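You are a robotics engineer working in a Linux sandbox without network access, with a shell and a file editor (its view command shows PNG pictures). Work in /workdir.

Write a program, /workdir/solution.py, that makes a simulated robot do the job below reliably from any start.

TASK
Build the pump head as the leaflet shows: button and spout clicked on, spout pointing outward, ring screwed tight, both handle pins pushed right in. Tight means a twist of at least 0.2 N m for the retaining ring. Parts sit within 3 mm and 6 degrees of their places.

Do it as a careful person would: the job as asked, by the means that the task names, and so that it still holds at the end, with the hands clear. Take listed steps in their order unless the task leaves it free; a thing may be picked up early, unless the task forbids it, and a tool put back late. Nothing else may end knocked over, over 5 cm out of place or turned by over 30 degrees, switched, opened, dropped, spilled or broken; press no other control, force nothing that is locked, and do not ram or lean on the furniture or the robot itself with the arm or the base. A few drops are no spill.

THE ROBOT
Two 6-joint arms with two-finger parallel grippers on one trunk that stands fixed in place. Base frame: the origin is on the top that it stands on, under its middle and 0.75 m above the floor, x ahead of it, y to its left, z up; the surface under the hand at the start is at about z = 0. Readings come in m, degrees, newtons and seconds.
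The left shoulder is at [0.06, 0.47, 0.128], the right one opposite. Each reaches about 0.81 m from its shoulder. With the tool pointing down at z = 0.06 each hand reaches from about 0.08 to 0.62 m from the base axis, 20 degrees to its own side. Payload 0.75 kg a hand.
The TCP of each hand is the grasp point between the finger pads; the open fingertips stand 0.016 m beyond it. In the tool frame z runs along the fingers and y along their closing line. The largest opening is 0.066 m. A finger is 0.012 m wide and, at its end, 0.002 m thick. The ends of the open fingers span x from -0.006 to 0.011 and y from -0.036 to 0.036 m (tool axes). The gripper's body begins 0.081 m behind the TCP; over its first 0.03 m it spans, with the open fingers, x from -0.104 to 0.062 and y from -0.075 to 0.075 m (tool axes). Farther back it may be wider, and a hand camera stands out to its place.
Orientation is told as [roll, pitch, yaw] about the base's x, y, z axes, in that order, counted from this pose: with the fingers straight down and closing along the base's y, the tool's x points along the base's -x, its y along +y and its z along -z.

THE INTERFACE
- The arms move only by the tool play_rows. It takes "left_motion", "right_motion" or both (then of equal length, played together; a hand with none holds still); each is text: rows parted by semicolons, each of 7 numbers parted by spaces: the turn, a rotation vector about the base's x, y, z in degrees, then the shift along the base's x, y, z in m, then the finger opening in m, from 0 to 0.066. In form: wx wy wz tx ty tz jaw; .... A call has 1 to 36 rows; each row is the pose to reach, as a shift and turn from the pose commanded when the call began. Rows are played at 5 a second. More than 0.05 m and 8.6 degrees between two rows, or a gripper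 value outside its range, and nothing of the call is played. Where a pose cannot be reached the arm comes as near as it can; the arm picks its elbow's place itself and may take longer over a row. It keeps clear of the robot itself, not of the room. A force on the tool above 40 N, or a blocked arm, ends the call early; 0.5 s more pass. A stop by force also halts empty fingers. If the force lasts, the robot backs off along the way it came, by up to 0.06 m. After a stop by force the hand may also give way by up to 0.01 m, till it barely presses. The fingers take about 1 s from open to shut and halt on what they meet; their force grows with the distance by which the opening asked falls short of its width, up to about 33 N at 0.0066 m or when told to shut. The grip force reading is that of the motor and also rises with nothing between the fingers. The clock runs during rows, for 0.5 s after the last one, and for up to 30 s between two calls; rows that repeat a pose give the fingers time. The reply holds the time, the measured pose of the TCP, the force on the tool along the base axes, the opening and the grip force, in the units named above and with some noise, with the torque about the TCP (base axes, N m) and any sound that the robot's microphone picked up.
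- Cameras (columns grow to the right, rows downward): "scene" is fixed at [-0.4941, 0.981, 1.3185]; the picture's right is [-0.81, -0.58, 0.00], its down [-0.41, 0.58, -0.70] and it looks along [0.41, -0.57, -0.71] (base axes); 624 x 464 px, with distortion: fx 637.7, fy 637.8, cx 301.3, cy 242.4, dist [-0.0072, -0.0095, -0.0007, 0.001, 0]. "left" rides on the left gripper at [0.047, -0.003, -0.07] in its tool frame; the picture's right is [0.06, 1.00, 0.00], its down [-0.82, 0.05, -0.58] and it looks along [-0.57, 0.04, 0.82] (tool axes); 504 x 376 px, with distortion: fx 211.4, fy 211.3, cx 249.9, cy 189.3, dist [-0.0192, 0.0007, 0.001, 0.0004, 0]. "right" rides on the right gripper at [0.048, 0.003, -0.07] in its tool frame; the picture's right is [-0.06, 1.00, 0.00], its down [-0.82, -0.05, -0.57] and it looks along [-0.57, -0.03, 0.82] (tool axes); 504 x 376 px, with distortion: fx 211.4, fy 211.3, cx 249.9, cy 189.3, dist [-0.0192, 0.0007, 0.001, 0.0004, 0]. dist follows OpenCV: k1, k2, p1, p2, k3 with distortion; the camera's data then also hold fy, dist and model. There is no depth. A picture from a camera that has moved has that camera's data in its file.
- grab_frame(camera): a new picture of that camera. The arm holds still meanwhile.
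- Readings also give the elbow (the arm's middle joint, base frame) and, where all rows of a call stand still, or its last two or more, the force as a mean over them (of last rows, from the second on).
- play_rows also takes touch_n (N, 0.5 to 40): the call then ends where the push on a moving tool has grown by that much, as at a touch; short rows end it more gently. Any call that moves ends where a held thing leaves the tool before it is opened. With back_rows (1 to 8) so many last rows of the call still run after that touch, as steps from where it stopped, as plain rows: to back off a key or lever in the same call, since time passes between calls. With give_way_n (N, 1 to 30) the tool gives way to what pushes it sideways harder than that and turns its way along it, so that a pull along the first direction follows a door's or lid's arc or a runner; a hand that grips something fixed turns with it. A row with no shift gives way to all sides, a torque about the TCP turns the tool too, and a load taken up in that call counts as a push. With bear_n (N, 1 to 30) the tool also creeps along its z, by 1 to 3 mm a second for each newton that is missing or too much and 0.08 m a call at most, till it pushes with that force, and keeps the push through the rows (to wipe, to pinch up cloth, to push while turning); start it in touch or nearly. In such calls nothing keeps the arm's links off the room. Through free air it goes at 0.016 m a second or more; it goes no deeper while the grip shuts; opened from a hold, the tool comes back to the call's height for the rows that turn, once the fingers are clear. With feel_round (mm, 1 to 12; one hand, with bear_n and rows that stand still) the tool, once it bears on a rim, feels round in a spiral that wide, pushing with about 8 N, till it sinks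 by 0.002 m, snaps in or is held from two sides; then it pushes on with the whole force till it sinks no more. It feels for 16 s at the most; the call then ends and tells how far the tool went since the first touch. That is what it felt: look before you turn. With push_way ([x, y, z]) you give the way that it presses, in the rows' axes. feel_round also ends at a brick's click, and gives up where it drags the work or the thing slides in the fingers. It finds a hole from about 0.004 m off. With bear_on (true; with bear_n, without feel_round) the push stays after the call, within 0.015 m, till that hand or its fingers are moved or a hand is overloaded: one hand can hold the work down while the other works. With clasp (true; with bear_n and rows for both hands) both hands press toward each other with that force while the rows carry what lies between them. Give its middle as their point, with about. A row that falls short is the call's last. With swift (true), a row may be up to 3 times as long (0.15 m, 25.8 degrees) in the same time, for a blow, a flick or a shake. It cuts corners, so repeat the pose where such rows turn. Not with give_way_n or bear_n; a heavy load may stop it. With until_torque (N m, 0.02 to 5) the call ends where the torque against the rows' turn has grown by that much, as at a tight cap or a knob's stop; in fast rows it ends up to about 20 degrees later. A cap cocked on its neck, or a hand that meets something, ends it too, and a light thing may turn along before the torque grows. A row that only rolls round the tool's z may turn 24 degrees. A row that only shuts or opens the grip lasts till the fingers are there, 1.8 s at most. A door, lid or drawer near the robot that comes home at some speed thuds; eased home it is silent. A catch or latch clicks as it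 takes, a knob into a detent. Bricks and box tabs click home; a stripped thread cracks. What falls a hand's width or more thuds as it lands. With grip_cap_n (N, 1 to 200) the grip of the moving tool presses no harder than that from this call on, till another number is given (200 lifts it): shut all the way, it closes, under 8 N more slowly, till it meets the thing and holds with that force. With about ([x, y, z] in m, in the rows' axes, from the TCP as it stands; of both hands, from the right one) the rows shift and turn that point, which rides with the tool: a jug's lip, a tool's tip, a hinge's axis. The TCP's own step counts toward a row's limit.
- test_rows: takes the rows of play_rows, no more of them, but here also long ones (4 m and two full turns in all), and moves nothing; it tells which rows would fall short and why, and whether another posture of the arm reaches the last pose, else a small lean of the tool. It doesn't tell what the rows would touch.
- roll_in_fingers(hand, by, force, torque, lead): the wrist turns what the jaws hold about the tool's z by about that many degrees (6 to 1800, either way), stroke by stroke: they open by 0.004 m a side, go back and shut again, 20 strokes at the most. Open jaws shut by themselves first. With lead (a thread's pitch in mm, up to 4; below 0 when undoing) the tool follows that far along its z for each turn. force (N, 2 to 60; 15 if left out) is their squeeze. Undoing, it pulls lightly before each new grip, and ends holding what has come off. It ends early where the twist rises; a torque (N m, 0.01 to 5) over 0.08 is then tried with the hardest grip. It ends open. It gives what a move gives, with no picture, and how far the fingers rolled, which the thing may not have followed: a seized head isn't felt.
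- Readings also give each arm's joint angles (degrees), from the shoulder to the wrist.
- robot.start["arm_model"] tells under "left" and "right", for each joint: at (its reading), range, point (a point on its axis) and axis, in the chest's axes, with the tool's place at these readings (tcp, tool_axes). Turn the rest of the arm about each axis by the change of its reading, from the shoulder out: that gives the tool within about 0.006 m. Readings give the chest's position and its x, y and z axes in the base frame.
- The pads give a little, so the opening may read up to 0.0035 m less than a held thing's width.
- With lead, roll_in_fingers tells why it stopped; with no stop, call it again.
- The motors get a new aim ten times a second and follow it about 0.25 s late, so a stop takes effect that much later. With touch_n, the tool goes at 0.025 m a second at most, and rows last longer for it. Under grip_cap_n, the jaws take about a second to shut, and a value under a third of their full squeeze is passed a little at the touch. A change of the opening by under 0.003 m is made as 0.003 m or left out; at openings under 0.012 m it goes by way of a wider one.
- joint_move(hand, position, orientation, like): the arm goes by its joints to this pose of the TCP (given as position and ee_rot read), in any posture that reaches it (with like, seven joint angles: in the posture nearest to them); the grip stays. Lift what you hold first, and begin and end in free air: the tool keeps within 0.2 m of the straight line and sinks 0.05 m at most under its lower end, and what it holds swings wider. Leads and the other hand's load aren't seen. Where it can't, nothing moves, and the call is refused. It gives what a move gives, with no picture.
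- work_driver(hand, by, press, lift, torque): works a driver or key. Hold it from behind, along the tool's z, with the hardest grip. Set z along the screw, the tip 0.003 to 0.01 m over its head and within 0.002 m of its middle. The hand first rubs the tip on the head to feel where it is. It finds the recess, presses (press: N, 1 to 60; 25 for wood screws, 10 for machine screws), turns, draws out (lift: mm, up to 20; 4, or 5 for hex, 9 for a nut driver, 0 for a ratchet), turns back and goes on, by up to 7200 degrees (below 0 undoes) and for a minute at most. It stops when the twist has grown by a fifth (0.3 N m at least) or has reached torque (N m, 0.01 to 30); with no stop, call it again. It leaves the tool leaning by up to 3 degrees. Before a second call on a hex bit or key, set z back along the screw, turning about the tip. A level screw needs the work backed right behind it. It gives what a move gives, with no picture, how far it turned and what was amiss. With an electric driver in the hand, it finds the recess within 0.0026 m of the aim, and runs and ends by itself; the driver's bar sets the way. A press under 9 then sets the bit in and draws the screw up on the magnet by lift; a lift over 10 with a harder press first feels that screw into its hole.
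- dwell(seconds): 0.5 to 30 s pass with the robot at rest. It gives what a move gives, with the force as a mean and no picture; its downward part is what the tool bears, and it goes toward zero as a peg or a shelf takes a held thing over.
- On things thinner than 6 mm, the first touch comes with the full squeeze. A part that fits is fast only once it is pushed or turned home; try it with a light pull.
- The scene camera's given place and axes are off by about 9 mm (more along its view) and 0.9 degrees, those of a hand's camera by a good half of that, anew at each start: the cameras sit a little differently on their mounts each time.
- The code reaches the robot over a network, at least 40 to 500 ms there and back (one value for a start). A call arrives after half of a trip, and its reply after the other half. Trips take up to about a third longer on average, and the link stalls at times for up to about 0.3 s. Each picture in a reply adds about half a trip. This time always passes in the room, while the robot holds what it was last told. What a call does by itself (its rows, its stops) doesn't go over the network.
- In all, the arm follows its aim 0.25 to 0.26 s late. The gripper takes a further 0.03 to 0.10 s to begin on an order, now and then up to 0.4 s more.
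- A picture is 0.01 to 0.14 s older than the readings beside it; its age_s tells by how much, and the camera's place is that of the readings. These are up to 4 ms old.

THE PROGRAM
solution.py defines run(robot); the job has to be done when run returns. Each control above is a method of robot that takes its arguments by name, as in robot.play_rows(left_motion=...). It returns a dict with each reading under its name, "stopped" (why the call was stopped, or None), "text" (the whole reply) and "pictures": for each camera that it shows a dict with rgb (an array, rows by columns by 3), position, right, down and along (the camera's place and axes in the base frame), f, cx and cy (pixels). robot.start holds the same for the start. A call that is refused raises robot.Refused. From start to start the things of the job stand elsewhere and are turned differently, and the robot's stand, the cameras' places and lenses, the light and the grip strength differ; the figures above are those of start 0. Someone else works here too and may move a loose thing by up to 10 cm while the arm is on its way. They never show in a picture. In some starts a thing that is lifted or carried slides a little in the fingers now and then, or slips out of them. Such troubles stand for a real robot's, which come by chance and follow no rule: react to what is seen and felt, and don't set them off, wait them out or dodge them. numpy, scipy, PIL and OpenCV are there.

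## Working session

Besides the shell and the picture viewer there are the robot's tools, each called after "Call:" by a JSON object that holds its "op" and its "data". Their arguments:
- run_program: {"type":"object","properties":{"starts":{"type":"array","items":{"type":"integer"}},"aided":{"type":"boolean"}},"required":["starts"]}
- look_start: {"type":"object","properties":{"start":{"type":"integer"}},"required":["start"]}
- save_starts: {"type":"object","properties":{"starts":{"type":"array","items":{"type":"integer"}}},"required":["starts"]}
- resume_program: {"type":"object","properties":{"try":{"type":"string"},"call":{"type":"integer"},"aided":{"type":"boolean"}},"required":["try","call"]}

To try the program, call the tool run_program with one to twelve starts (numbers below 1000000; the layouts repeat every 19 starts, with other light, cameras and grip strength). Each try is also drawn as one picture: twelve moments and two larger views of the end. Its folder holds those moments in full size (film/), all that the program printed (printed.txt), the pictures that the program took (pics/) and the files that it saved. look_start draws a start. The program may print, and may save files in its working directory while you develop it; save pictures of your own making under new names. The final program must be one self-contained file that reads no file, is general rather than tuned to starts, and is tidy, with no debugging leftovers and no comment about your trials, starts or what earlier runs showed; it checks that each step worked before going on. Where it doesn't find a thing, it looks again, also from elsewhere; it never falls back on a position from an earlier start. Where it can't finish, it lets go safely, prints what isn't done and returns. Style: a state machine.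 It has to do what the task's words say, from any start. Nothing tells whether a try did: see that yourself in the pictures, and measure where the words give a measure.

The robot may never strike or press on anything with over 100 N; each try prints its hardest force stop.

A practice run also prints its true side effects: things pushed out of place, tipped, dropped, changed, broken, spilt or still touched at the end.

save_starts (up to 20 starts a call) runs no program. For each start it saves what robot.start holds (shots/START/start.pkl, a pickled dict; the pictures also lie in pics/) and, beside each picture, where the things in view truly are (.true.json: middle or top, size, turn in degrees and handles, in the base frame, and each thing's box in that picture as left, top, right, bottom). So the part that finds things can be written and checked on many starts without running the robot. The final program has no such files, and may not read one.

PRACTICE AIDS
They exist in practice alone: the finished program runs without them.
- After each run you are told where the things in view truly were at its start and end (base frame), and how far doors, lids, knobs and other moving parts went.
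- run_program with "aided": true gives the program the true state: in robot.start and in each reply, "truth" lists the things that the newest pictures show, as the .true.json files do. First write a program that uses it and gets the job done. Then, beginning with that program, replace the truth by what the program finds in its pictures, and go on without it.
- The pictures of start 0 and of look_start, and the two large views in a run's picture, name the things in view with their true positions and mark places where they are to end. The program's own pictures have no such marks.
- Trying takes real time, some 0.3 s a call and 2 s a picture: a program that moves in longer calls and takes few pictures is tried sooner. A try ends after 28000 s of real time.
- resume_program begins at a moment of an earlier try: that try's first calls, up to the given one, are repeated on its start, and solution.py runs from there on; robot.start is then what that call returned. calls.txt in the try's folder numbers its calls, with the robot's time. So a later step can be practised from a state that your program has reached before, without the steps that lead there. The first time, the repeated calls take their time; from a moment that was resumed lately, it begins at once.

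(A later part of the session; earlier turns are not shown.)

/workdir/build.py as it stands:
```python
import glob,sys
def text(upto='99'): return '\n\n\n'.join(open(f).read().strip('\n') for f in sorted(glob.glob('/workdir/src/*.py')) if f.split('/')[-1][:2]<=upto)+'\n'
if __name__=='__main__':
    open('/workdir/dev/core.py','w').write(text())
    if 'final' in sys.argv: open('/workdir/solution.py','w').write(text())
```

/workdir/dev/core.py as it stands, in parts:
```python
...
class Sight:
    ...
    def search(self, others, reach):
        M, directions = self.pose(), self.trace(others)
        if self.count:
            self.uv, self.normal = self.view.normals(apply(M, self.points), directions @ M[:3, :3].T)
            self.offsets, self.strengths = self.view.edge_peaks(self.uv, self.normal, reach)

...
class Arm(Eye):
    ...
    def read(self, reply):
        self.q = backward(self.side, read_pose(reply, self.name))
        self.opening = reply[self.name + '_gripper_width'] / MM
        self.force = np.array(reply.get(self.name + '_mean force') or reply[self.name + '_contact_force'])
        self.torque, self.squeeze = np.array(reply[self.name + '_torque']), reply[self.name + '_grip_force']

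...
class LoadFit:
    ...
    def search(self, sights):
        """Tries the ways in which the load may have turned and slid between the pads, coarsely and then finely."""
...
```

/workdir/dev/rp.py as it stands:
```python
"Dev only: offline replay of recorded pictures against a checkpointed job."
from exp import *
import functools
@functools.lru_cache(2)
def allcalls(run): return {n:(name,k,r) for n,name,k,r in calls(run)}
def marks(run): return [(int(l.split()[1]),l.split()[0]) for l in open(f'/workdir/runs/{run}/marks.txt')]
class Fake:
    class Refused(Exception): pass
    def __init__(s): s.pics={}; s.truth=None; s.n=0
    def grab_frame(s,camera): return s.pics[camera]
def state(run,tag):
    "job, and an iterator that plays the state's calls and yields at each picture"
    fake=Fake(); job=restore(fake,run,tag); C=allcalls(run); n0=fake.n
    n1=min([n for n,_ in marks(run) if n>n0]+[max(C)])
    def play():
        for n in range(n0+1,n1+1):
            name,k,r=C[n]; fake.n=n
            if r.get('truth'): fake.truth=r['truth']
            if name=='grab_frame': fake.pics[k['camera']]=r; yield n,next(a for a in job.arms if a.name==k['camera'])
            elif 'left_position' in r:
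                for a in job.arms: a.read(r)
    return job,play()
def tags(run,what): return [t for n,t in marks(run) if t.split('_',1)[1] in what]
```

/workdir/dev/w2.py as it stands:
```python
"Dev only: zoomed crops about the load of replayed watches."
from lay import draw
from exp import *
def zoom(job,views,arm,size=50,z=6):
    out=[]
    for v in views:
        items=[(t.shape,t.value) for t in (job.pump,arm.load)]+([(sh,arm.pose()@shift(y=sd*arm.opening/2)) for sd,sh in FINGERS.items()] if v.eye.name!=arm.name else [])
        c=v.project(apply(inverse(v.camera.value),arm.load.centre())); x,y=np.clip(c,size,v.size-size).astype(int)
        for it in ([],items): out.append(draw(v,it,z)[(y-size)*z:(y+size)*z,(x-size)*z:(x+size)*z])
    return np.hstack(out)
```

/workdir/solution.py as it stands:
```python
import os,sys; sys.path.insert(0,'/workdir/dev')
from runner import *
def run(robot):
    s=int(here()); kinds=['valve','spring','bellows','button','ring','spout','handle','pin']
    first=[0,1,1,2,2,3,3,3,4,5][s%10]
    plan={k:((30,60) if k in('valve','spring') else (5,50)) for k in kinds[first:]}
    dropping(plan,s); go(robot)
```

```bash
cd /workdir/dev; export OMP_NUM_THREADS=1 OPENBLAS_NUM_THREADS=1 PYTHONPATH=.:$PYTHONPATH; (cd ..; python3 build.py); R=$(ls ../runs | grep 037 | tr '\n' ' '); time Q=1 N=3 python3 w1.py $R pin 2>&1 | tail -5; grep -n -A40 '^== 727' ../runs/039_start57/log.txt | cut -c1-220 | head -70
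```

```text
54 med [0.97 0.48 0.5  0.66 0.52] p80 [1.5  0.81 0.94 1.45 0.98] p95 [2.49 1.31 1.31 2.11 1.74]
222:== 727 t None fetch ['pin']
223:== 727 t None insert ['pin']
224-    fit housing sc [0.5] paint 0.83 at [284.  17.  37.] yaw 59 true (271 4 27 y150 t0)
225-    fit housing sc [0.48] paint 0.86 at [283.  18.  37.] yaw 59 true (271 4 27 y150 t0)
226-    watch 736 [-51.8  15.6  32.5   0.4   0.1   0. ] sc [0.45 0.46 0.53 0.41 0.73 0.73] true (200 41 90 y-113 t92) (316 171 16 y93 t91) | (271 4 27 y150 t0)
227-    watch 739 [-2.7  2.1 32.4  0.5  4.5  1.5] sc [0.44 0.51 0.54 0.5  0.66 0.74] true (200 42 37 y-113 t92) (316 171 16 y93 t91) | (271 4 27 y150 t0)
228-    watch 750 [ 0.1 -0.4 27.9 -0.2  0.3  0.2] sc [0.45 0.53 0.48 0.43 0.64 0.75] true (205 41 35 y-131 t87) (316 171 16 y93 t91) | (271 4 27 y150 t0)
229-    watch 755 [-0.  -0.2 26.2  0.3 -0.3  2. ] sc [0.45 0.5  0.43 0.44 0.7  0.76] true (207 40 35 y-131 t87) (316 171 16 y93 t91) | (271 4 27 y150 t0)
230-    watch 758 [-0.3 -0.4 22.9 -0.  -0.1  0. ] sc [0.49 0.46 0.5  0.5  0.72 0.76] true (212 38 35 y-133 t87) (316 171 16 y93 t91) | (272 3 27 y150 t0)
231-    watch 762 [ 0.1  0.6 27.1 -0.1 -0.3  0.7] sc [0.49 0.44 0.46 0.45 0.64 0.77] true (207 39 35 y-133 t87) (316 171 16 y93 t91) | (272 3 27 y150 t0)
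232-    watch 765 [-0.2 -0.3 26.3  0.1 -0.2  0.5] sc [0.48 0.45 0.44 0.45 0.64 0.76] true (209 40 35 y-132 t87) (316 171 16 y93 t91) | (272 3 27 y150 t0)
233-    watch 768 [ 0.8 -1.9 24.  -0.2 -0.2 -0.1] sc [0.49 0.46 0.43 0.44 0.74 0.76] true (213 38 33 y-133 t87) (316 171 16 y93 t91) | (274 1 27 y150 t0)
234-    watch 774 [ 0.3 -1.4 26.3 -0.6  0.   0.3] sc [0.48 0.45 0.43 0.41 0.73 0.75] true (212 39 34 y-131 t87) (316 171 16 y93 t91) | (274 1 27 y150 t0)
235-    watch 777 [ 1.3 -1.4 24.   0.2 -0.1 -0.1] sc [0.47 0.47 0.42 0.51 0.73 0.75] true (215 37 33 y-132 t87) (316 171 16 y93 t91) | (276 0 27 y150 t0)
236-    watch 781 [ 3.3  1.9 26.5 -0.4 -3.8 -1. ] sc [0.49 0.48 0.54 0.32 0.73 0.75] true (211 35 34 y-133 t87) (316 171 16 y93 t91) | (276 0 27 y150 t0)
237-    watch 786 [ 1.7  1.8 26.4  0.2 -0.3  0.8] sc [0.47 0.48 0.56 0.35 0.69 0.76] true (212 36 34 y-118 t90) (316 171 16 y93 t91) | (276 0 27 y150 t0)
238-    watch 793 [ 0.7  1.5 25.7 -0.4 -0.4  1.3] sc [0.49 0.48 0.57 0.36 0.65 0.76] true (212 35 35 y-119 t90) (316 171 16 y93 t91) | (276 0 27 y150 t0)
239-    watch 796 [ 1.2  0.9 22.2  0.4  0.1 -0. ] sc [0.49 0.47 0.49 0.32 0.74 0.75] true (217 33 35 y-117 t91) (316 171 16 y93 t91) | (277 -1 27 y150 t0)
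240-    watch 799 [ 0.3  0.3 16.   0.8 -0.2 -0. ] sc [0.48 0.43 0.54 0.47 0.73 0.75] true (223 29 35 y-117 t91) (316 171 16 y93 t91) | (278 -2 27 y151 t0)
241-    watch 805 [-1.8  0.9 26.4 -1.  -0.2  0.7] sc [0.46 0.51 0.61 0.36 0.72 0.78] true (214 35 37 y-117 t90) (316 171 16 y93 t91) | (278 -2 27 y150 t0)
242-    watch 808 [-2.1 -0.4 25.6  0.4 -0.   0.1] sc [0.47 0.46 0.52 0.33 0.74 0.77] true (216 36 37 y-117 t91) (316 171 16 y93 t91) | (278 -2 27 y150 t0)
243-    watch 811 [-1.5  0.5 22.8  0.1  0.1 -0.2] sc [0.47 0.42 0.47 0.44 0.74 0.76] true (219 33 36 y-117 t91) (316 171 16 y93 t91) | (279 -2 27 y150 t0)
244-insert: the pin does not go in
245-== 811 t None recover ['pin']
246-== 815 t 1792.8 arrange ['pin']
247-== 815 t 1792.8 fetch ['pin']
248-== 815 t 1792.8 insert ['pin']
249-    fit housing sc [0.51] paint 0.84 at [294.  11.  37.] yaw 59 true (279 -2 27 y150 t0)
250-    fit housing sc [0.51] paint 0.86 at [294.  11.  38.] yaw 59 true (279 -2 27 y150 t0)
251-    watch 827 [-53.9  14.2  33.2  -0.1  -0.    0.3] sc [0.49 0.44 0.5  0.43 0.78 0.79] true (210 37 92 y-118 t90) (316 171 16 y93 t91) | (279 -2 27 y150 t0)
252-    watch 830 [-1.3  1.6 32.2 -0.7  0.3 -0. ] sc [0.41 0.5  0.51 0.49 0.   0.65] true (211 37 36 y-117 t91) (316 171 16 y93 t91) | (279 -2 27 y150 t0)
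253-    watch 834 [ 2.4 -1.1 25.6 -0.1  0.2  0.2] sc [0.45 0.47 0.48 0.41 0.   0.67] true (217 35 32 y-117 t91) (316 171 16 y93 t91) | (279 -2 27 y150 t0)
254-    watch 837 [ 3.  -1.2 24.4 -0.6 -0.1  0.1] sc [0.46 0.46 0.47 0.4  0.   0.67] true (221 33 32 y-119 t90) (316 171 16 y93 t91) | (282 -4 27 y150 t0)
255-    watch 842 [-0.5  2.8 26.  -0.6  0.2 -0.1] sc [0.43 0.49 0.57 0.41 0.   0.64] true (218 31 36 y-117 t91) (316 171 16 y93 t91) | (282 -4 27 y150 t0)
256-    watch 845 [ 0.2  2.7 24.3 -0.1 -0.1 -0.3] sc [0.43 0.5  0.51 0.45 0.   0.63] true (222 29 36 y-118 t91) (316 171 16 y93 t91) | (285 -5 27 y149 t0)
257-    watch 854 [-1.9 -3.  27.2  0.6 -2.1  3.9] sc [0.44 0.49 0.55 0.52 0.   0.65] true (223 35 36 y-120 t90) (316 171 16 y93 t91) | (285 -5 27 y149 t0)
258-    watch 864 [-1.3 -2.5 25.3 -0.1  0.3  1.2] sc [0.45 0.44 0.48 0.31 0.   0.69] true (224 33 35 y-109 t92) (316 171 16 y93 t91) | (285 -5 27 y149 t0)
259-    watch 867 [-1.6 -2.8 24.9 -0.8  0.2 -0. ] sc [0.46 0.45 0.48 0.44 0.   0.64] true (228 32 35 y-109 t92) | (288 -7 27 y149 t0)
260-    watch 871 [ 3.1  0.9 26.9 -0.1  0.9 -2.4] sc [0.46 0.48 0.48 0.36 0.   0.68] true (225 29 32 y-109 t92) | (288 -8 27 y149 t0)
261-    watch 874 [ 2.3  2.2 24.7  0.4 -0.1 -0.2] sc [0.43 0.49 0.44 0.43 0.   0.64] true (228 25 33 y-116 t91) | (290 -9 27 y149 t0)
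262-    watch 878 [-3.3  1.4 27.2 -0.3 -0.   0. ] sc [0.43 0.48 0.62 0.56 0.   0.63] true (227 28 39 y-115 t91) | (291 -9 27 y149 t0)
263-    watch 881 [-1.9  1.  22.6 -0.2 -0.4 -0.2] sc [0.38 0.35 0.54 0.43 0.   0.61] true (231 25 38 y-116 t91) | (292 -10 27 y149 t0)
real	0m19.581s
user	0m35.528s
sys	0m1.417s
```

```bash
cd /workdir/dev; export OMP_NUM_THREADS=1 OPENBLAS_NUM_THREADS=1 PYTHONPATH=.:$PYTHONPATH; PIC="739 755 786" N=14 python3 w1.py 039_start57 pin 2>&1 | cut -c1-200 | head -24; sed -n 205,222p ../runs/039_start57/log.txt | cut -c1-200; python3 - <<'E'
import cv2, numpy as np
a=[cv2.imread(f'/workdir/v/z{n}.png') for n in (739,755,786)]
print([x.shape for x in a])
cv2.imwrite('/workdir/v/zz.png',np.vstack(a))
E
```

```text
start57 736 pin     out  32.5 err [ 1.1 -0.1 -0.3] tilt 90.2/92 yaw -0.6 sc [45 46 52 40 73 73] gain [0 0] held [0.1 0.8 0.  0.2]
start57 739 pin     out  32.5 err [ 0.2 -0.7  0.5] tilt 94.4/92 yaw -1.0 sc [43 51 53 49 69 74] gain [0 3] held [ 0.3  0.9 -4.3  0.6]
start57 750 pin     out  27.9 err [ 0.4 -0.4  0.5] tilt 90.2/87 yaw -1.1 sc [44 53 48 43 63 76] gain [0 0] held [ 0.3  1.1 -4.2  0.8]
start57 755 pin     out  26.2 err [0.3 0.1 0.8] tilt 89.8/87 yaw -0.8 sc [45 49 43 44 69 75] gain [0 0] held [ 0.3  1.  -4.2  0.9]
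start57 758 pin     out  22.9 err [-0.7  0.8  0.9] tilt 89.8/87 yaw -0.9 sc [49 46 50 50 72 75] gain [4 0] held [ 0.2  1.  -4.2  0.9]
start57 762 pin     out  27.1 err [-0.   0.1  0.9] tilt 89.6/87 yaw -1.0 sc [49 44 46 45 63 78] gain [0 0] held [ 0.3  0.8 -4.2  0.8]
start57 765 pin     out  26.3 err [-1.   0.6  0.8] tilt 89.8/87 yaw -0.8 sc [48 45 44 44 64 75] gain [0 0] held [ 0.3  0.9 -4.2  0.9]
start57 768 pin     out  24.0 err [-0.9 -0.   0.7] tilt 85.4/87 yaw -0.8 sc [48 46 48 42 74 76] gain [5 3] held [0.2 0.6 0.2 1. ]
start57 774 pin     out  26.3 err [-1.8  0.9  0.3] tilt 85.5/87 yaw -0.9 sc [47 46 49 38 73 76] gain [0 0] held [0.2 0.5 0.3 0.9]
start57 777 pin     out  24.0 err [-1.5 -0.   0.2] tilt 85.7/87 yaw -1.0 sc [47 47 50 41 72 74] gain [5 0] held [0.1 0.7 0.2 1. ]
start57 781 pin     out  26.5 err [-1.2  0.   0.1] tilt 85.2/87 yaw -1.1 sc [49 47 49 32 72 75] gain [0 0] held [0.1 0.7 0.3 1. ]
start57 786 pin     out  26.5 err [-2.   0.4  0.7] tilt 88.9/90 yaw -1.0 sc [46 47 54 37 68 76] gain [0 0] held [0.1 0.8 0.2 1. ]
start57 793 pin     out  25.8 err [-0.8  0.2  0.8] tilt 88.6/90 yaw -1.0 sc [49 48 55 36 64 75] gain [0 0] held [0.2 0.6 0.2 0.6]
start57 796 pin     out  22.6 err [-1.   1.   0.6] tilt 93.4/91 yaw -0.8 sc [48 47 54 35 73 74] gain [0 5] held [ 0.4  0.8 -4.3 -0. ]
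start57 827 pin     out  33.2 err [ 0.1  1.3 -0.5] tilt 90.0/90 yaw -0.8 sc [48 43 49 42 78 78] gain [0 0] held [-0.1  1.7 -0.9  0.6]
start57 830 pin     out  32.2 err [-2.   1.1  1.3] tilt 90.1/91 yaw -1.6 sc [41 49 50 49  0 64] gain [0 0] held [ 0.1  0.8 -0.8  0.9]
start57 834 pin     out  25.6 err [-1.4  0.7  1.1] tilt 90.2/91 yaw -1.5 sc [44 46 47 40  0 67] gain [0 0] held [ 0.1  0.9 -0.8  1. ]
start57 837 pin     out  24.4 err [-2.1  0.4  0.6] tilt 89.7/90 yaw -1.8 sc [45 45 47 40  0 66] gain [14  0] held [ 0.1  1.  -0.8  0.6]
start57 842 pin     out  26.0 err [-1.9  0.4  0.9] tilt 90.1/91 yaw -2.0 sc [43 48 56 41  0 63] gain [0 0] held [ 0.1  1.1 -0.7  0.5]
start57 845 pin     out  24.3 err [-0.1  0.1  0.2] tilt 89.9/91 yaw -1.1 sc [43 50 51 45  0 63] gain [18  0] held [ 0.1  1.1 -0.7  0.5]
start57 854 pin     out  27.2 err [0.6 0.8 1.3] tilt 88.2/90 yaw -0.7 sc [43 49 54 52  0 65] gain [0 3] held [0.4 0.3 0.8 0.2]
start57 864 pin     out  25.3 err [0.7 0.8 1.3] tilt 90.3/92 yaw -0.6 sc [45 44 47 31  0 68] gain [0 0] held [0.3 0.3 0.8 0.1]
start57 867 pin     out  24.9 err [-0.4  0.7  1.5] tilt 90.0/92 yaw -1.3 sc [46 44 47 44  0 63] gain [14  0] held [ 0.3  0.3  0.7 -0. ]
start57 871 pin     out  26.9 err [-1.8  1.2  0.6] tilt 90.8/92 yaw -1.3 sc [45 48 48 36  0 68] gain [0 3] held [0.3 0.4 0.  0.3]
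== 688 t None arrange ['pin']
== 688 t None fetch ['pin']
    fit pin sc [0.59] paint 0.95 at [322. 245.  16.] yaw -1 true (316 246 16 y93 t91)
    fit pin sc [0.57 0.57] paint 0.96 at [322. 245.  16.] yaw 0 true (316 246 16 y93 t91) (316 171 16 y93 t91)
    take left pin w 11.4 z [ 0.    0.11 -0.99] held [-1.1 -0.   0.9  0.1 -0.1  0.5]
== 703 t None fetch ['pin']
== 703 t None insert ['pin']
insert: the pin is not where it was
== 706 t 1604.4 recover ['pin']
== 708 t 1606.8 search ['pin']
    fit housing sc [0.47 0.51 0.41] paint 0.94 at [283.  19.  38.] yaw 59 true (271 4 27 y150 t0)
    locate pin lost False sc 0.65 at [196.  50.   7.] z [-0.87  0.49  0.02] true (192 51 7 y63 t90) (316 171 16 y93 t91)
== 717 t None arrange ['pin']
== 717 t None fetch ['pin']
    fit pin sc [0.6] paint 0.98 at [197.  50.   3.] yaw 150 true (192 51 7 y63 t90) (316 171 16 y93 t91)
    fit pin sc [0.56 0.61] paint 0.95 at [196.  50.   8.] yaw 149 true (192 51 7 y63 t90)
    take left pin w 11.4 z [ 0.11 -0.07 -0.99] held [ 0.3  0.   0.2  0.  -0.1 -0.1]
== 727 t None fetch ['pin']
[(400, 1600, 3), (400, 1600, 3), (400, 1600, 3)]
```

View /workdir/v/zz.png

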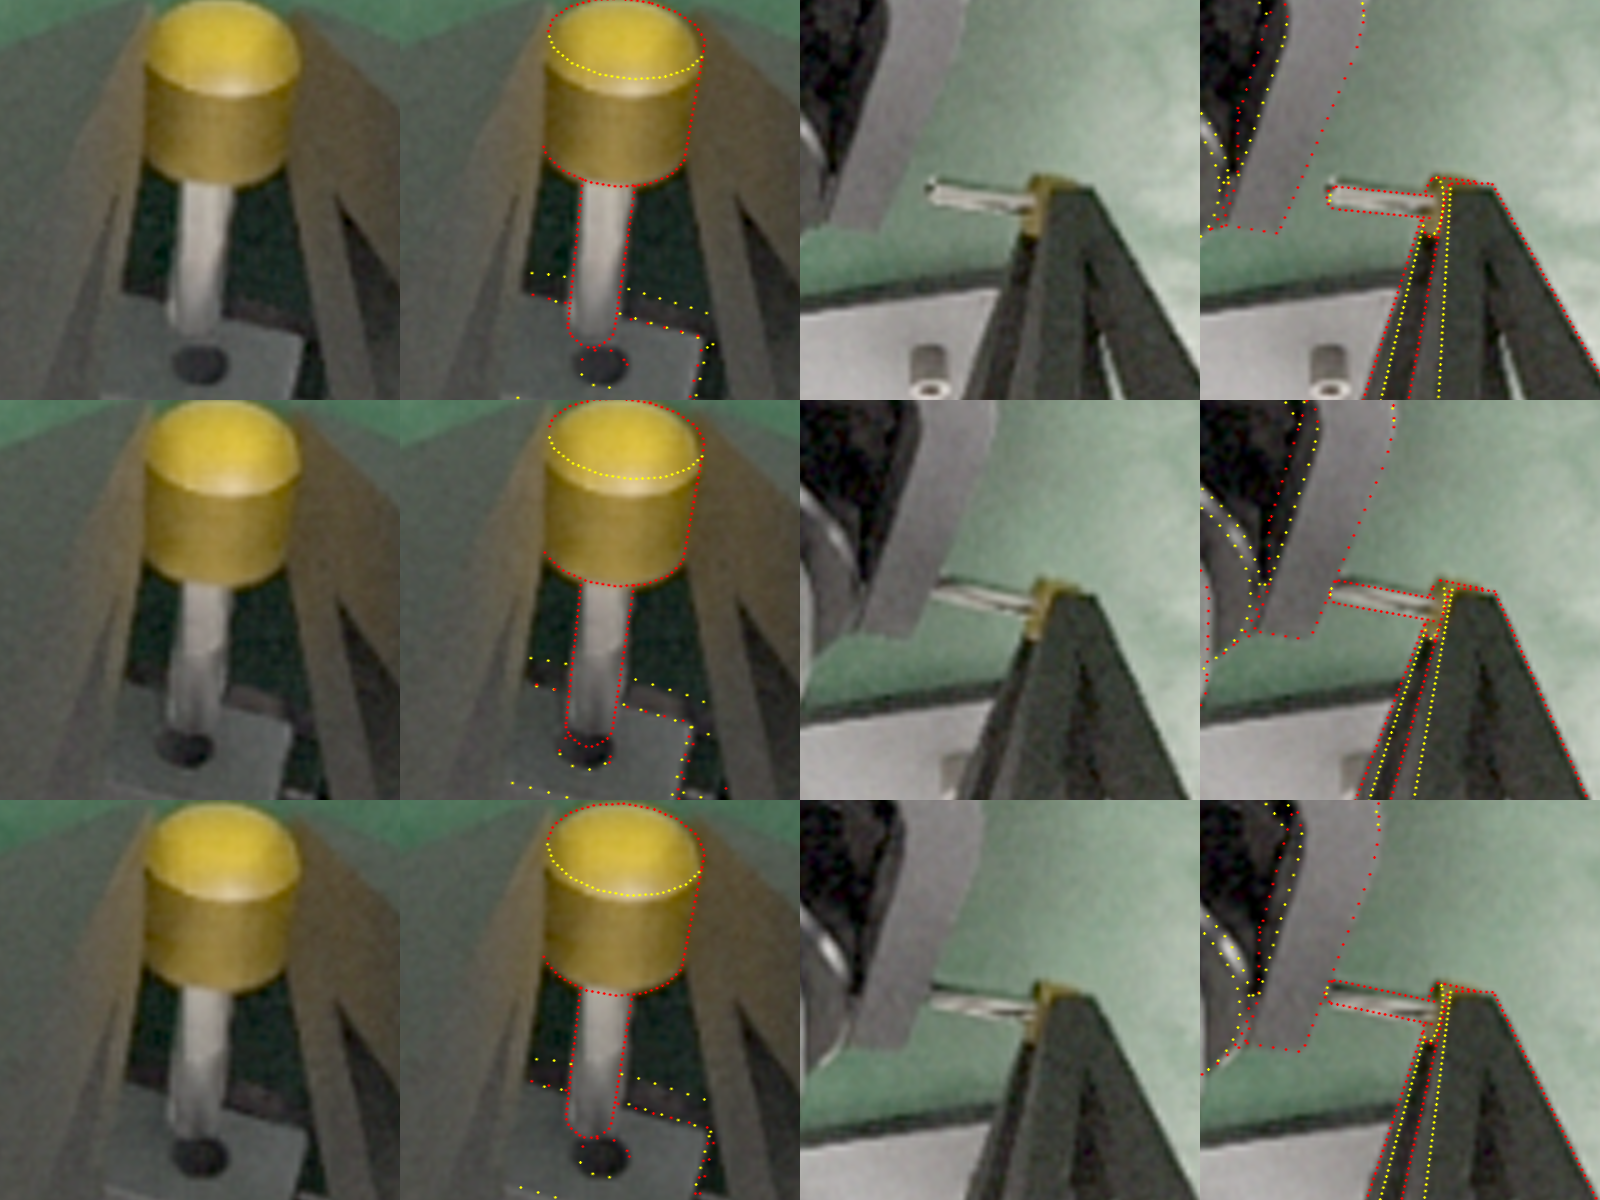

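```bash
cd /workdir/dev; export OMP_NUM_THREADS=1 OPENBLAS_NUM_THREADS=1 PYTHONPATH=.:$PYTHONPATH; R=$(ls ../runs | grep -E '^03[789]' | tr '\n' ' '); time N=4 python3 w1.py $R > /tmp/w1_all.txt 2>&1; tail -1 /tmp/w1_all.txt; python3 - <<'E'
import re
L=open('/tmp/w1_all.txt').read().splitlines()
prev=None
for l in L:
    m=re.search(r'^(\S+) (\d+) (\S+) +out +(\S+) err \[(.*?)\] tilt +(\S+)/(\d+) yaw +(\S+) sc \[(.*?)\] gain \[ *(-?\d+) +(-?\d+)\] held (.*)',l)
    if not m: continue
    if int(m[11])>=3:
        print(m[1][-2:],m[2],m[3],'out',m[4],'gain',m[11],'tilt',m[6],m[7],'prev',prev and (prev[6],prev[7]) if prev and prev[1]==m[1] and prev[3]==m[3] else None,'held',m[12], prev[12] if prev and prev[3]==m[3] else '')
    prev=m
E
```

```text
733 med [0.45 0.4  0.54 0.48 0.49] p80 [0.87 0.74 0.99 1.3  0.93] p95 [1.46 1.23 1.54 2.83 1.32]
19 69 valve out 80.2 gain 3 tilt 0.8 1 prev None held [ 1.2 -0.9 -0.5  0.7] 
19 79 valve out 4.6 gain 3 tilt 0.4 1 prev ('0.2', '1') held [ 1.  -2.4 -0.9  0.4] [ 0.6 -1.7 -0.5  0.7]
19 257 ring out 13.1 gain 3 tilt 1.5 2 prev ('0.2', '2') held [ 1.  -0.3 -0.6 -0.3] [ 0.8  0.2 -1.9 -0.3]
20 72 valve out 21.5 gain 3 tilt 0.4 1 prev ('0.6', '3') held [-0.3 -1.5 -1.2  0.2] [ 0.3  0.1 -2.5  0.3]
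20 109 spring out 73.8 gain 4 tilt 0.9 0 prev None held [ 2.3 -1.9 -0.9 -0.2] 
20 515 pin out 35.4 gain 7 tilt 93.4 91 prev None held [ 1.2 -1.8 -3.1  1.3] 
20 518 pin out 34.2 gain 7 tilt 85.5 86 prev ('93.4', '91') held [ 1.2 -2.7 -0.2  0.5] [ 1.2 -1.8 -3.1  1.3]
20 525 pin out 20.1 gain 3 tilt 85.1 90 prev ('89.7', '90') held [ 1.  -2.6  4.8  0.3] [ 1.2 -2.6 -0.   0.8]
20 583 pin out 35.7 gain 13 tilt 94.6 93 prev ('85.1', '90') held [ 1.2 -1.8 -5.3 -0.5] [ 1.  -2.6  4.8  0.3]
20 586 pin out 30.9 gain 5 tilt 87.9 88 prev ('94.6', '93') held [ 0.6 -2.2 -3.2 -0.5] [ 1.2 -1.8 -5.3 -0.5]
21 72 valve out 75.4 gain 16 tilt 0.5 1 prev None held [-0.5  4.9  0.4  0.3] 
21 123 spring out 3.4 gain 6 tilt 4.9 3 prev ('0.8', '1') held [-1.3 -0.2 -6.4  1. ] [-1.  -0.3 -1.3  0.1]
21 420 spout out 15.0 gain 3 tilt 0.6 0 prev ('0.1', '0') held [-0.1 -1.   0.8  0.5] [-0.4 -0.5  0.1  0.2]
21 532 pin out 31.8 gain 8 tilt 86.6 92 prev None held [-1.9  2.4  3.6  0.9] 
21 535 pin out 31.9 gain 10 tilt 95.7 95 prev ('86.6', '92') held [-1.7  2.5 -2.4  0.3] [-1.9  2.4  3.6  0.9]
22 86 valve out 76.0 gain 3 tilt 0.5 0 prev None held [-0.2  2.8 -0.2 -0.8] 
22 89 valve out 22.8 gain 4 tilt 2.2 0 prev ('0.5', '0') held [-0.   1.  -2.5 -1.9] [-0.2  2.8 -0.2 -0.8]
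22 378 spout out 77.0 gain 5 tilt 0.7 4 prev None held [ 0.1 -1.6 -0.6  0.8] 
22 381 spout out 21.7 gain 4 tilt 4.6 4 prev ('0.7', '4') held [ 0.8 -2.7 -4.4  2.4] [ 0.1 -1.6 -0.6  0.8]
22 494 pin out 33.3 gain 7 tilt 90.9 91 prev None held [ 1.  -0.5 -1.1 -0. ] 
22 497 pin out 31.6 gain 4 tilt 92.0 91 prev ('90.9', '91') held [ 1.2 -1.3 -2.6 -0.1] [ 1.  -0.5 -1.1 -0. ]
22 501 pin out 26.0 gain 3 tilt 90.3 91 prev ('92.0', '91') held [ 1.  -1.1 -0.9 -0.4] [ 1.2 -1.3 -2.6 -0.1]
22 561 pin out 35.4 gain 8 tilt 94.2 94 prev ('89.8', '91') held [ 0.4  0.1 -4.   1.2] [ 1.  -0.9 -0.7 -0.2]
22 564 pin out 33.3 gain 7 tilt 87.2 89 prev ('94.2', '94') held [ 0.1 -0.5 -1.3  0.8] [ 0.4  0.1 -4.   1.2]
23 71 valve out 75.4 gain 6 tilt 2.4 3 prev None held [-0.2  2.2 -0.9 -0.2] 
23 191 button out 31.5 gain 6 tilt 0.7 0 prev None held [-1.3  2.4  0.6 -2.9] 
23 382 spout out 19.0 gain 4 tilt 4.5 3 prev ('0.2', '3') held [ 0.5 -1.3  4.7 -0.7] [ 0.1 -0.8  0.2 -0.6]
23 489 pin out 32.3 gain 6 tilt 93.4 93 prev None held [-0.3  2.2 -4.2 -0. ] 
23 492 pin out 31.2 gain 8 tilt 88.4 90 prev ('93.4', '93') held [-1.5  3.1 -2.5  0.5] [-0.3  2.2 -4.2 -0. ]
23 557 pin out 34.1 gain 4 tilt 95.0 93 prev ('89.8', '91') held [-0.3  1.5 -5.6  1.2] [-1.6  3.2 -2.6  0.9]
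23 560 pin out 32.6 gain 8 tilt 86.0 88 prev ('95.0', '93') held [-0.7  0.8 -1.6  0.5] [-0.3  1.5 -5.6  1.2]
25 114 spring out 15.9 gain 5 tilt 1.6 0 prev ('0.5', '1') held [-0.  -0.7 -1.8 -0.1] [-0.3  0.  -0.1  0. ]
25 197 button out 13.9 gain 5 tilt 2.5 0 prev ('0.2', '0') held [-0.4  0.   2.8 -1.2] [ 0.1  0.7 -0.1 -0.2]
25 433 handle out 59.1 gain 17 tilt 0.9 0 prev None held [ 0.1  3.3 -0.  -0.1] 
25 502 pin out 35.2 gain 4 tilt 95.8 95 prev None held [-0.2  0.6 -5.4  0.5] 
25 505 pin out 33.4 gain 4 tilt 88.8 89 prev ('95.8', '95') held [-0.9  1.1 -4.3  0.4] [-0.2  0.6 -5.4  0.5]
25 618 pin out 34.7 gain 8 tilt 93.2 92 prev ('89.9', '90') held [-0.5  0.  -3.6  0.3] [-0.9  1.1 -4.3  0.2]
25 621 pin out 33.1 gain 5 tilt 87.2 89 prev ('93.2', '92') held [-0.7 -0.4 -0.8 -0. ] [-0.5  0.  -3.6  0.3]
26 99 valve out 15.2 gain 5 tilt 2.2 0 prev ('0.3', '0') held [ 1.  -2.  -2.2  0.9] [ 0.3 -0.8  0.1 -0.1]
26 142 spring out 14.8 gain 3 tilt 0.3 0 prev ('0.3', '0') held [ 0.8  0.6 -0.1 -0.4] [ 1.1  0.2 -0.1  0.4]
26 254 button out 32.8 gain 7 tilt 1.5 0 prev None held [-0.5  2.7  1.4  1.7] 
26 266 button out 1.7 gain 7 tilt 4.6 1 prev ('0.7', '1') held [-0.2  3.5 -3.3  0.5] [-0.6  3.1  1.5  1.7]
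26 301 ring out 39.6 gain 15 tilt 3.0 3 prev None held [ 0.3  0.9  3.3 -1.1] 
26 455 spout out 75.6 gain 5 tilt 3.8 4 prev None held [-0.3 -2.5 -1.5 -7.3] 
26 573 pin out 34.8 gain 3 tilt 90.6 90 prev None held [ 0.3 -1.  -1.  -0.9] 
26 588 pin out 27.0 gain 7 tilt 90.5 90 prev ('90.4', '90') held [ 1.6 -2.7 -0.8 -0.4] [ 0.1 -1.2 -1.  -0.5]
27 108 valve out 14.6 gain 3 tilt 1.5 0 prev ('0.3', '0') held [-0.  -0.2 -1.5 -0. ] [-0.1 -0.3 -0.1  0.2]
27 140 spring out 74.4 gain 5 tilt 4.5 5 prev None held [-0.3  0.  -0.  -2.1] 
27 229 button out 16.1 gain 3 tilt 2.2 0 prev ('0.6', '1') held [-0.4  1.4  1.9 -1.1] [-0.   1.  -0.2 -0. ]
27 236 button out 0.7 gain 6 tilt 3.0 0 prev ('2.1', '0') held [ 0.1  1.9 -3.3 -2.4] [-0.3  1.3  1.9 -1.1]
27 411 spout out 73.1 gain 7 tilt 0.5 0 prev None held [-1.2  0.7 -0.1  1.9] 
27 538 pin out 35.7 gain 8 tilt 93.1 94 prev None held [ 0.1  0.  -3.9  0.7] 
27 613 pin out 35.1 gain 12 tilt 91.2 91 prev ('90.7', '92') held [ 1.  -0.6 -2.2  0.2] [-0.1  0.1 -3.8  0.3]
27 623 pin out 26.4 gain 4 tilt 89.7 92 prev ('89.7', '89') held [ 0.9 -1.2  0.4  0.2] [ 0.8 -0.5 -2.   0.3]
29 86 valve out 3.3 gain 9 tilt 5.1 0 prev ('0.2', '0') held [-0.4  0.3 -4.8  0.3] [ 0.1 -0.3  0.4  0.1]
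29 134 spring out 73.9 gain 4 tilt 0.4 1 prev None held [ 0.7 -1.8 -1.2  2.4] 
29 436 handle out 62.6 gain 5 tilt 1.0 1 prev None held [-0.6  3.6 -0.2  0.3] 
29 485 pin out 36.5 gain 9 tilt 93.2 94 prev None held [ 1.1 -0.8 -3.6  0.3] 
29 553 pin out 35.7 gain 11 tilt 93.4 93 prev ('89.9', '91') held [ 0.2  0.7 -3.   0.7] [ 1.1 -1.1 -3.7  0.1]
36 77 valve out 15.6 gain 5 tilt 2.0 0 prev ('0.2', '0') held [ 0.5 -0.4 -1.7 -1.6] [ 0.1  0.3 -0.1  0.1]
36 417 spout out 17.9 gain 4 tilt 0.3 2 prev ('0.4', '2') held [ 0.6 -0.   0.1 -3.1] [ 0.5  0.1 -0.  -0.2]
36 550 pin out 34.1 gain 3 tilt 91.2 91 prev None held [-0.2  0.6 -1.9  0.3] 
36 613 pin out 35.3 gain 12 tilt 96.1 96 prev ('90.0', '90') held [ 0.4 -0.2 -6.1 -0.6] [-0.6  0.5 -1.8  0.4]
40 109 valve out 74.6 gain 3 tilt 0.8 0 prev None held [-0.2  1.5 -0.5 -0.2] 
40 118 valve out 15.3 gain 3 tilt 1.1 1 prev ('0.3', '1') held [ 0.1 -0.6 -1.9 -1.4] [-0.4  0.4 -0.5 -0.3]
40 201 spring out 12.1 gain 3 tilt 1.2 0 prev ('0.1', '0') held [ 1.3  0.2 -1.4 -0.7] [ 0.8  0.8 -0.3  0.2]
40 204 spring out 0.6 gain 3 tilt 1.4 0 prev ('1.2', '0') held [ 0.8  0.7 -2.8  0.6] [ 1.3  0.2 -1.4 -0.7]
41 141 valve out 74.9 gain 5 tilt 3.6 4 prev None held [0.1 1.6 3.2 1.3] 
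41 144 valve out 21.1 gain 3 tilt 2.2 0 prev ('3.6', '4') held [0.1 1.3 0.9 0.6] [0.1 1.6 3.2 1.3]
42 77 valve out 15.6 gain 5 tilt 1.8 0 prev ('0.1', '1') held [ 0.8 -1.5 -2.   0.6] [ 0.2 -0.5 -0.2 -0.2]
43 70 valve out 83.1 gain 5 tilt 1.0 1 prev None held [ 0.7 -0.7 -1.7  1. ] [ 0.7 -1.3 -2.1  0.4]
43 73 valve out 21.3 gain 3 tilt 1.2 2 prev ('1.0', '1') held [ 0.8 -2.5 -3.1 -0.4] [ 0.7 -0.7 -1.7  1. ]
45 102 valve out 4.6 gain 7 tilt 2.8 0 prev ('0.1', '0') held [ 0.8 -1.  -3.   2.1] [ 0.5 -0.4 -0.2  0. ]
46 97 valve out 4.0 gain 7 tilt 0.2 2 prev ('2.0', '2') held [ 0.1 -0.9 -2.   1.4] [-0.4 -0.5  0.   0.1]
46 154 spring out 12.0 gain 5 tilt 3.1 0 prev ('0.2', '0') held [ 1.6  0.5 -3.  -3.7] [ 1.2  0.7  0.3 -0.1]
46 270 button out 32.9 gain 3 tilt 1.7 0 prev None held [-1.6  1.6  1.4  0.7] 
46 562 spout out 76.8 gain 18 tilt 2.4 5 prev None held [ 1.1 -4.4  2.  26.2] 
46 565 spout out 18.1 gain 6 tilt 0.8 1 prev ('2.4', '5') held [ 2.4 -6.2 -3.9 12.1] [ 1.1 -4.4  2.  26.2]
46 788 pin out 32.0 gain 4 tilt 90.0 90 prev ('89.8', '91') held [ 0.4 -1.4 -0.9  1.4] [-0.  -0.5 -0.2  0.4]
46 799 pin out 23.4 gain 7 tilt 88.4 90 prev ('89.5', '90') held [ 1.4 -2.8  1.   1.5] [ 0.4 -1.4 -0.7  1.3]
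46 838 pin out 34.7 gain 4 tilt 93.3 93 prev ('88.4', '90') held [ 0.1  0.1 -4.6  0.7] [ 1.4 -2.8  1.   1.5]
47 280 button out 10.5 gain 3 tilt 1.4 0 prev ('0.3', '0') held [-0.5  1.   1.6  1.7] [-0.2  0.8  0.2 -0. ]
47 325 ring out 13.0 gain 6 tilt 2.9 3 prev ('0.1', '0') held [-0.4 -0.3  2.7  0.1] [-0.6 -0.3 -0.1 -0.1]
47 1027 pin out 34.2 gain 6 tilt 93.4 93 prev None held [-0.1  2.9 -3.  -1.2] 
47 1037 pin out 20.6 gain 5 tilt 86.5 90 prev ('89.9', '90') held [-0.6  3.1  0.5 -0.8] [-0.4  3.3 -2.8 -0.8]
48 135 spring out 11.6 gain 3 tilt 1.2 1 prev ('0.1', '1') held [-0.1  0.4 -1.3  1.2] [-0.3  0.6 -0.4 -0.6]
48 232 button out 13.9 gain 3 tilt 1.4 0 prev ('0.2', '0') held [-0.3  1.2  1.5  0.4] [ 0.4  0.7 -0.1  0.1]
49 78 valve out 4.9 gain 5 tilt 2.7 0 prev ('0.1', '0') held [ 0.3 -1.5 -2.6  0.2] [-0.3 -0.4  0.  -0.2]
49 109 spring out 12.9 gain 5 tilt 5.0 0 prev ('0.4', '1') held [ 1.6  4.  -4.9  1.9] [-0.2 -0.1 -0.1  0.1]
49 112 spring out 18.0 gain 8 tilt 2.7 5 prev ('5.0', '0') held [ 0.6 -1.5 -2.3  3.3] [ 1.6  4.  -4.9  1.9]
49 191 button out 33.3 gain 7 tilt 0.7 0 prev None held [-0.1  1.2 -0.5 -4.2] 
49 247 ring out 37.6 gain 25 tilt 3.5 4 prev None held [ 0.5  1.1 -4.1 -0.1] 
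49 400 spout out 70.7 gain 5 tilt 1.7 2 prev None held [-0.4 -0.4  1.4 -1.9] 
49 403 spout out 19.6 gain 3 tilt 0.7 1 prev ('1.7', '2') held [-0.6 -0.2  0.4 -4.8] [-0.4 -0.4  1.4 -1.9]
49 499 handle out 8.2 gain 3 tilt 0.4 0 prev ('0.6', '1') held [-0.1  1.4 -1.  -0. ] [-0.5  0.9 -0.3 -0.5]
49 627 pin out 21.5 gain 3 tilt 87.7 91 prev ('90.1', '91') held [ 0.8  0.5  2.1 -0.3] [ 0.7  0.8  0.  -0.1]
49 682 pin out 34.8 gain 17 tilt 94.0 93 prev ('87.7', '91') held [ 0.7 -0.6 -3.7  0.8] [ 0.8  0.5  2.1 -0.3]
49 685 pin out 32.3 gain 5 tilt 87.2 89 prev ('94.0', '93') held [ 1.  -2.1 -1.   0.2] [ 0.7 -0.6 -3.7  0.8]
50 116 valve out 2.1 gain 5 tilt 1.8 0 prev ('0.1', '0') held [-0.5  0.9 -1.6  2.1] [-0.5  0.4  0.3 -0.1]
51 107 valve out 77.1 gain 5 tilt 0.7 1 prev None held [-0.6  2.   0.5 -2.1] 
52 81 valve out 1.6 gain 7 tilt 4.8 0 prev ('0.5', '1') held [-0.2 -0.3 -4.8 -2. ] [-0.1 -0.2  0.3 -0. ]
52 143 spring out 3.8 gain 3 tilt 1.1 180 prev ('0.3', '180') held [ 0.2 -0.4 -1.4  1.8] [ 0.1 -0.2 -0.2 -0.1]
53 90 valve out 77.1 gain 4 tilt 2.5 3 prev None held [-1.8  1.8 -2.5  1.6] 
53 131 spring out 70.9 gain 3 tilt 2.2 5 prev None held [ 0.8 -0.8 -3.   3.6] 
54 74 valve out 16.4 gain 3 tilt 1.5 0 prev ('0.1', '0') held [-0.3 -1.2  1.6 -0.3] [-0.4  0.1 -0.1 -0. ]
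55 79 valve out 15.0 gain 6 tilt 2.5 1 prev ('0.1', '0') held [-0.5  0.4 -3.  -1. ] [-0.6  0.6 -0.5 -0.1]
55 121 spring out 18.1 gain 4 tilt 1.5 1 prev ('0.6', '1') held [ 1.1 -1.2 -1.2 -3. ] [ 0.3  0.1  0.3 -0. ]
55 236 button out 31.0 gain 22 tilt 24.1 25 prev None held [ 0.6 -0.1 -0.6  3.9] 
55 244 button out 9.5 gain 4 tilt 2.2 1 prev ('0.2', '1') held [-0.3  0.9  1.6  3.1] [ 0.1  0.3 -0.5  4.1]
56 80 valve out 15.2 gain 4 tilt 1.6 0 prev ('0.3', '1') held [ 0.5 -1.4 -1.2  0.5] [-0.2 -0.4  0.6  0.1]
56 327 button out 37.0 gain 5 tilt 0.5 1 prev None held [-0.7  2.   0.3 -0.2] 
56 714 handle out 70.2 gain 25 tilt 1.5 2 prev None held [ 1.3 -0.3  3.1 -0.1] 
56 931 pin out 33.8 gain 6 tilt 95.4 94 prev ('89.8', '90') held [ 0.3  0.2 -6.2 -0.1] [0.3 0.4 0.2 0.2]
56 934 pin out 31.5 gain 3 tilt 88.6 89 prev ('95.4', '94') held [-0.1  0.5 -4.7  0. ] [ 0.3  0.2 -6.2 -0.1]
57 76 valve out 14.9 gain 5 tilt 1.7 1 prev ('0.3', '1') held [ 0.2 -2.7 -2.3 -1.2] [-0.4 -1.3 -0.  -0.3]
57 254 button out 33.9 gain 6 tilt 2.1 0 prev None held [ 0.7  0.6  1.8 -1.1] 
57 544 spout out 75.0 gain 3 tilt 3.1 3 prev None held [-0.7 -0.2 -4.1  2.2] 
57 739 pin out 32.5 gain 3 tilt 94.4 92 prev ('90.2', '92') held [ 0.3  0.9 -4.3  0.6] [0.1 0.8 0.  0.2]
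57 900 pin out 32.5 gain 3 tilt 92.4 92 prev ('90.0', '92') held [ 0.4  0.5 -2.4  0.1] [ 0.1  1.1 -0.  -0. ]
57 905 pin out 26.9 gain 6 tilt 88.1 89 prev ('92.4', '92') held [ 0.5  0.2 -0.7 -0.7] [ 0.4  0.5 -2.4  0.1]
57 987 pin out 33.4 gain 7 tilt 94.1 93 prev ('89.8', '91') held [ 0.   1.3 -5.   0. ] [ 0.3  0.7 -0.5 -0.6]
57 990 pin out 32.5 gain 8 tilt 87.8 89 prev ('94.1', '93') held [-0.5  1.4 -2.7 -0.7] [ 0.   1.3 -5.   0. ]
58 77 valve out 15.3 gain 5 tilt 2.4 0 prev ('0.2', '0') held [ 1.1 -1.3 -2.2 -0.6] [ 0.8 -0.5  0.2  0.1]
58 118 spring out 17.3 gain 5 tilt 1.5 1 prev ('0.3', '1') held [ 0.9 -1.5 -1.7  0.5] [ 0.4 -0.7 -0.  -0.1]
58 124 spring out 3.4 gain 6 tilt 11.6 2 prev ('0.2', '2') held [  1.2  -1.9 -13.2  -1.2] [ 0.8 -1.5 -1.7  0.6]
58 209 button out 14.3 gain 5 tilt 2.2 0 prev ('0.0', '0') held [-0.5  0.1  2.5  0.4] [-0.2  0.7  0.2  0. ]
58 544 spout out 74.1 gain 5 tilt 0.9 2 prev None held [ 0.7 -1.6 -0.7 -3.4] 
58 547 spout out 20.7 gain 3 tilt 1.8 1 prev ('0.9', '2') held [ 1.8 -2.9 -2.4 -3.5] [ 0.7 -1.6 -0.7 -3.4]
58 827 pin out 33.4 gain 9 tilt 94.7 95 prev ('89.8', '95') held [ 0.6 -1.5 -4.9  0.2] [-0.  -0.5  0.1  0.3]
58 831 pin out 26.0 gain 4 tilt 84.8 91 prev ('94.7', '95') held [ 0.1 -1.1  0.7  0.1] [ 0.6 -1.5 -4.9  0.2]
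59 132 spring out 76.9 gain 5 tilt 0.2 1 prev None held [ 1.1 -1.6 -1.   2. ] 
59 227 button out 10.5 gain 3 tilt 1.9 1 prev ('0.1', '0') held [-1.3  1.7  1.6  0.5] [-0.4  0.9 -0.1 -0.2]
real	3m37.272s
user	7m1.143s
sys	0m6.207s
```

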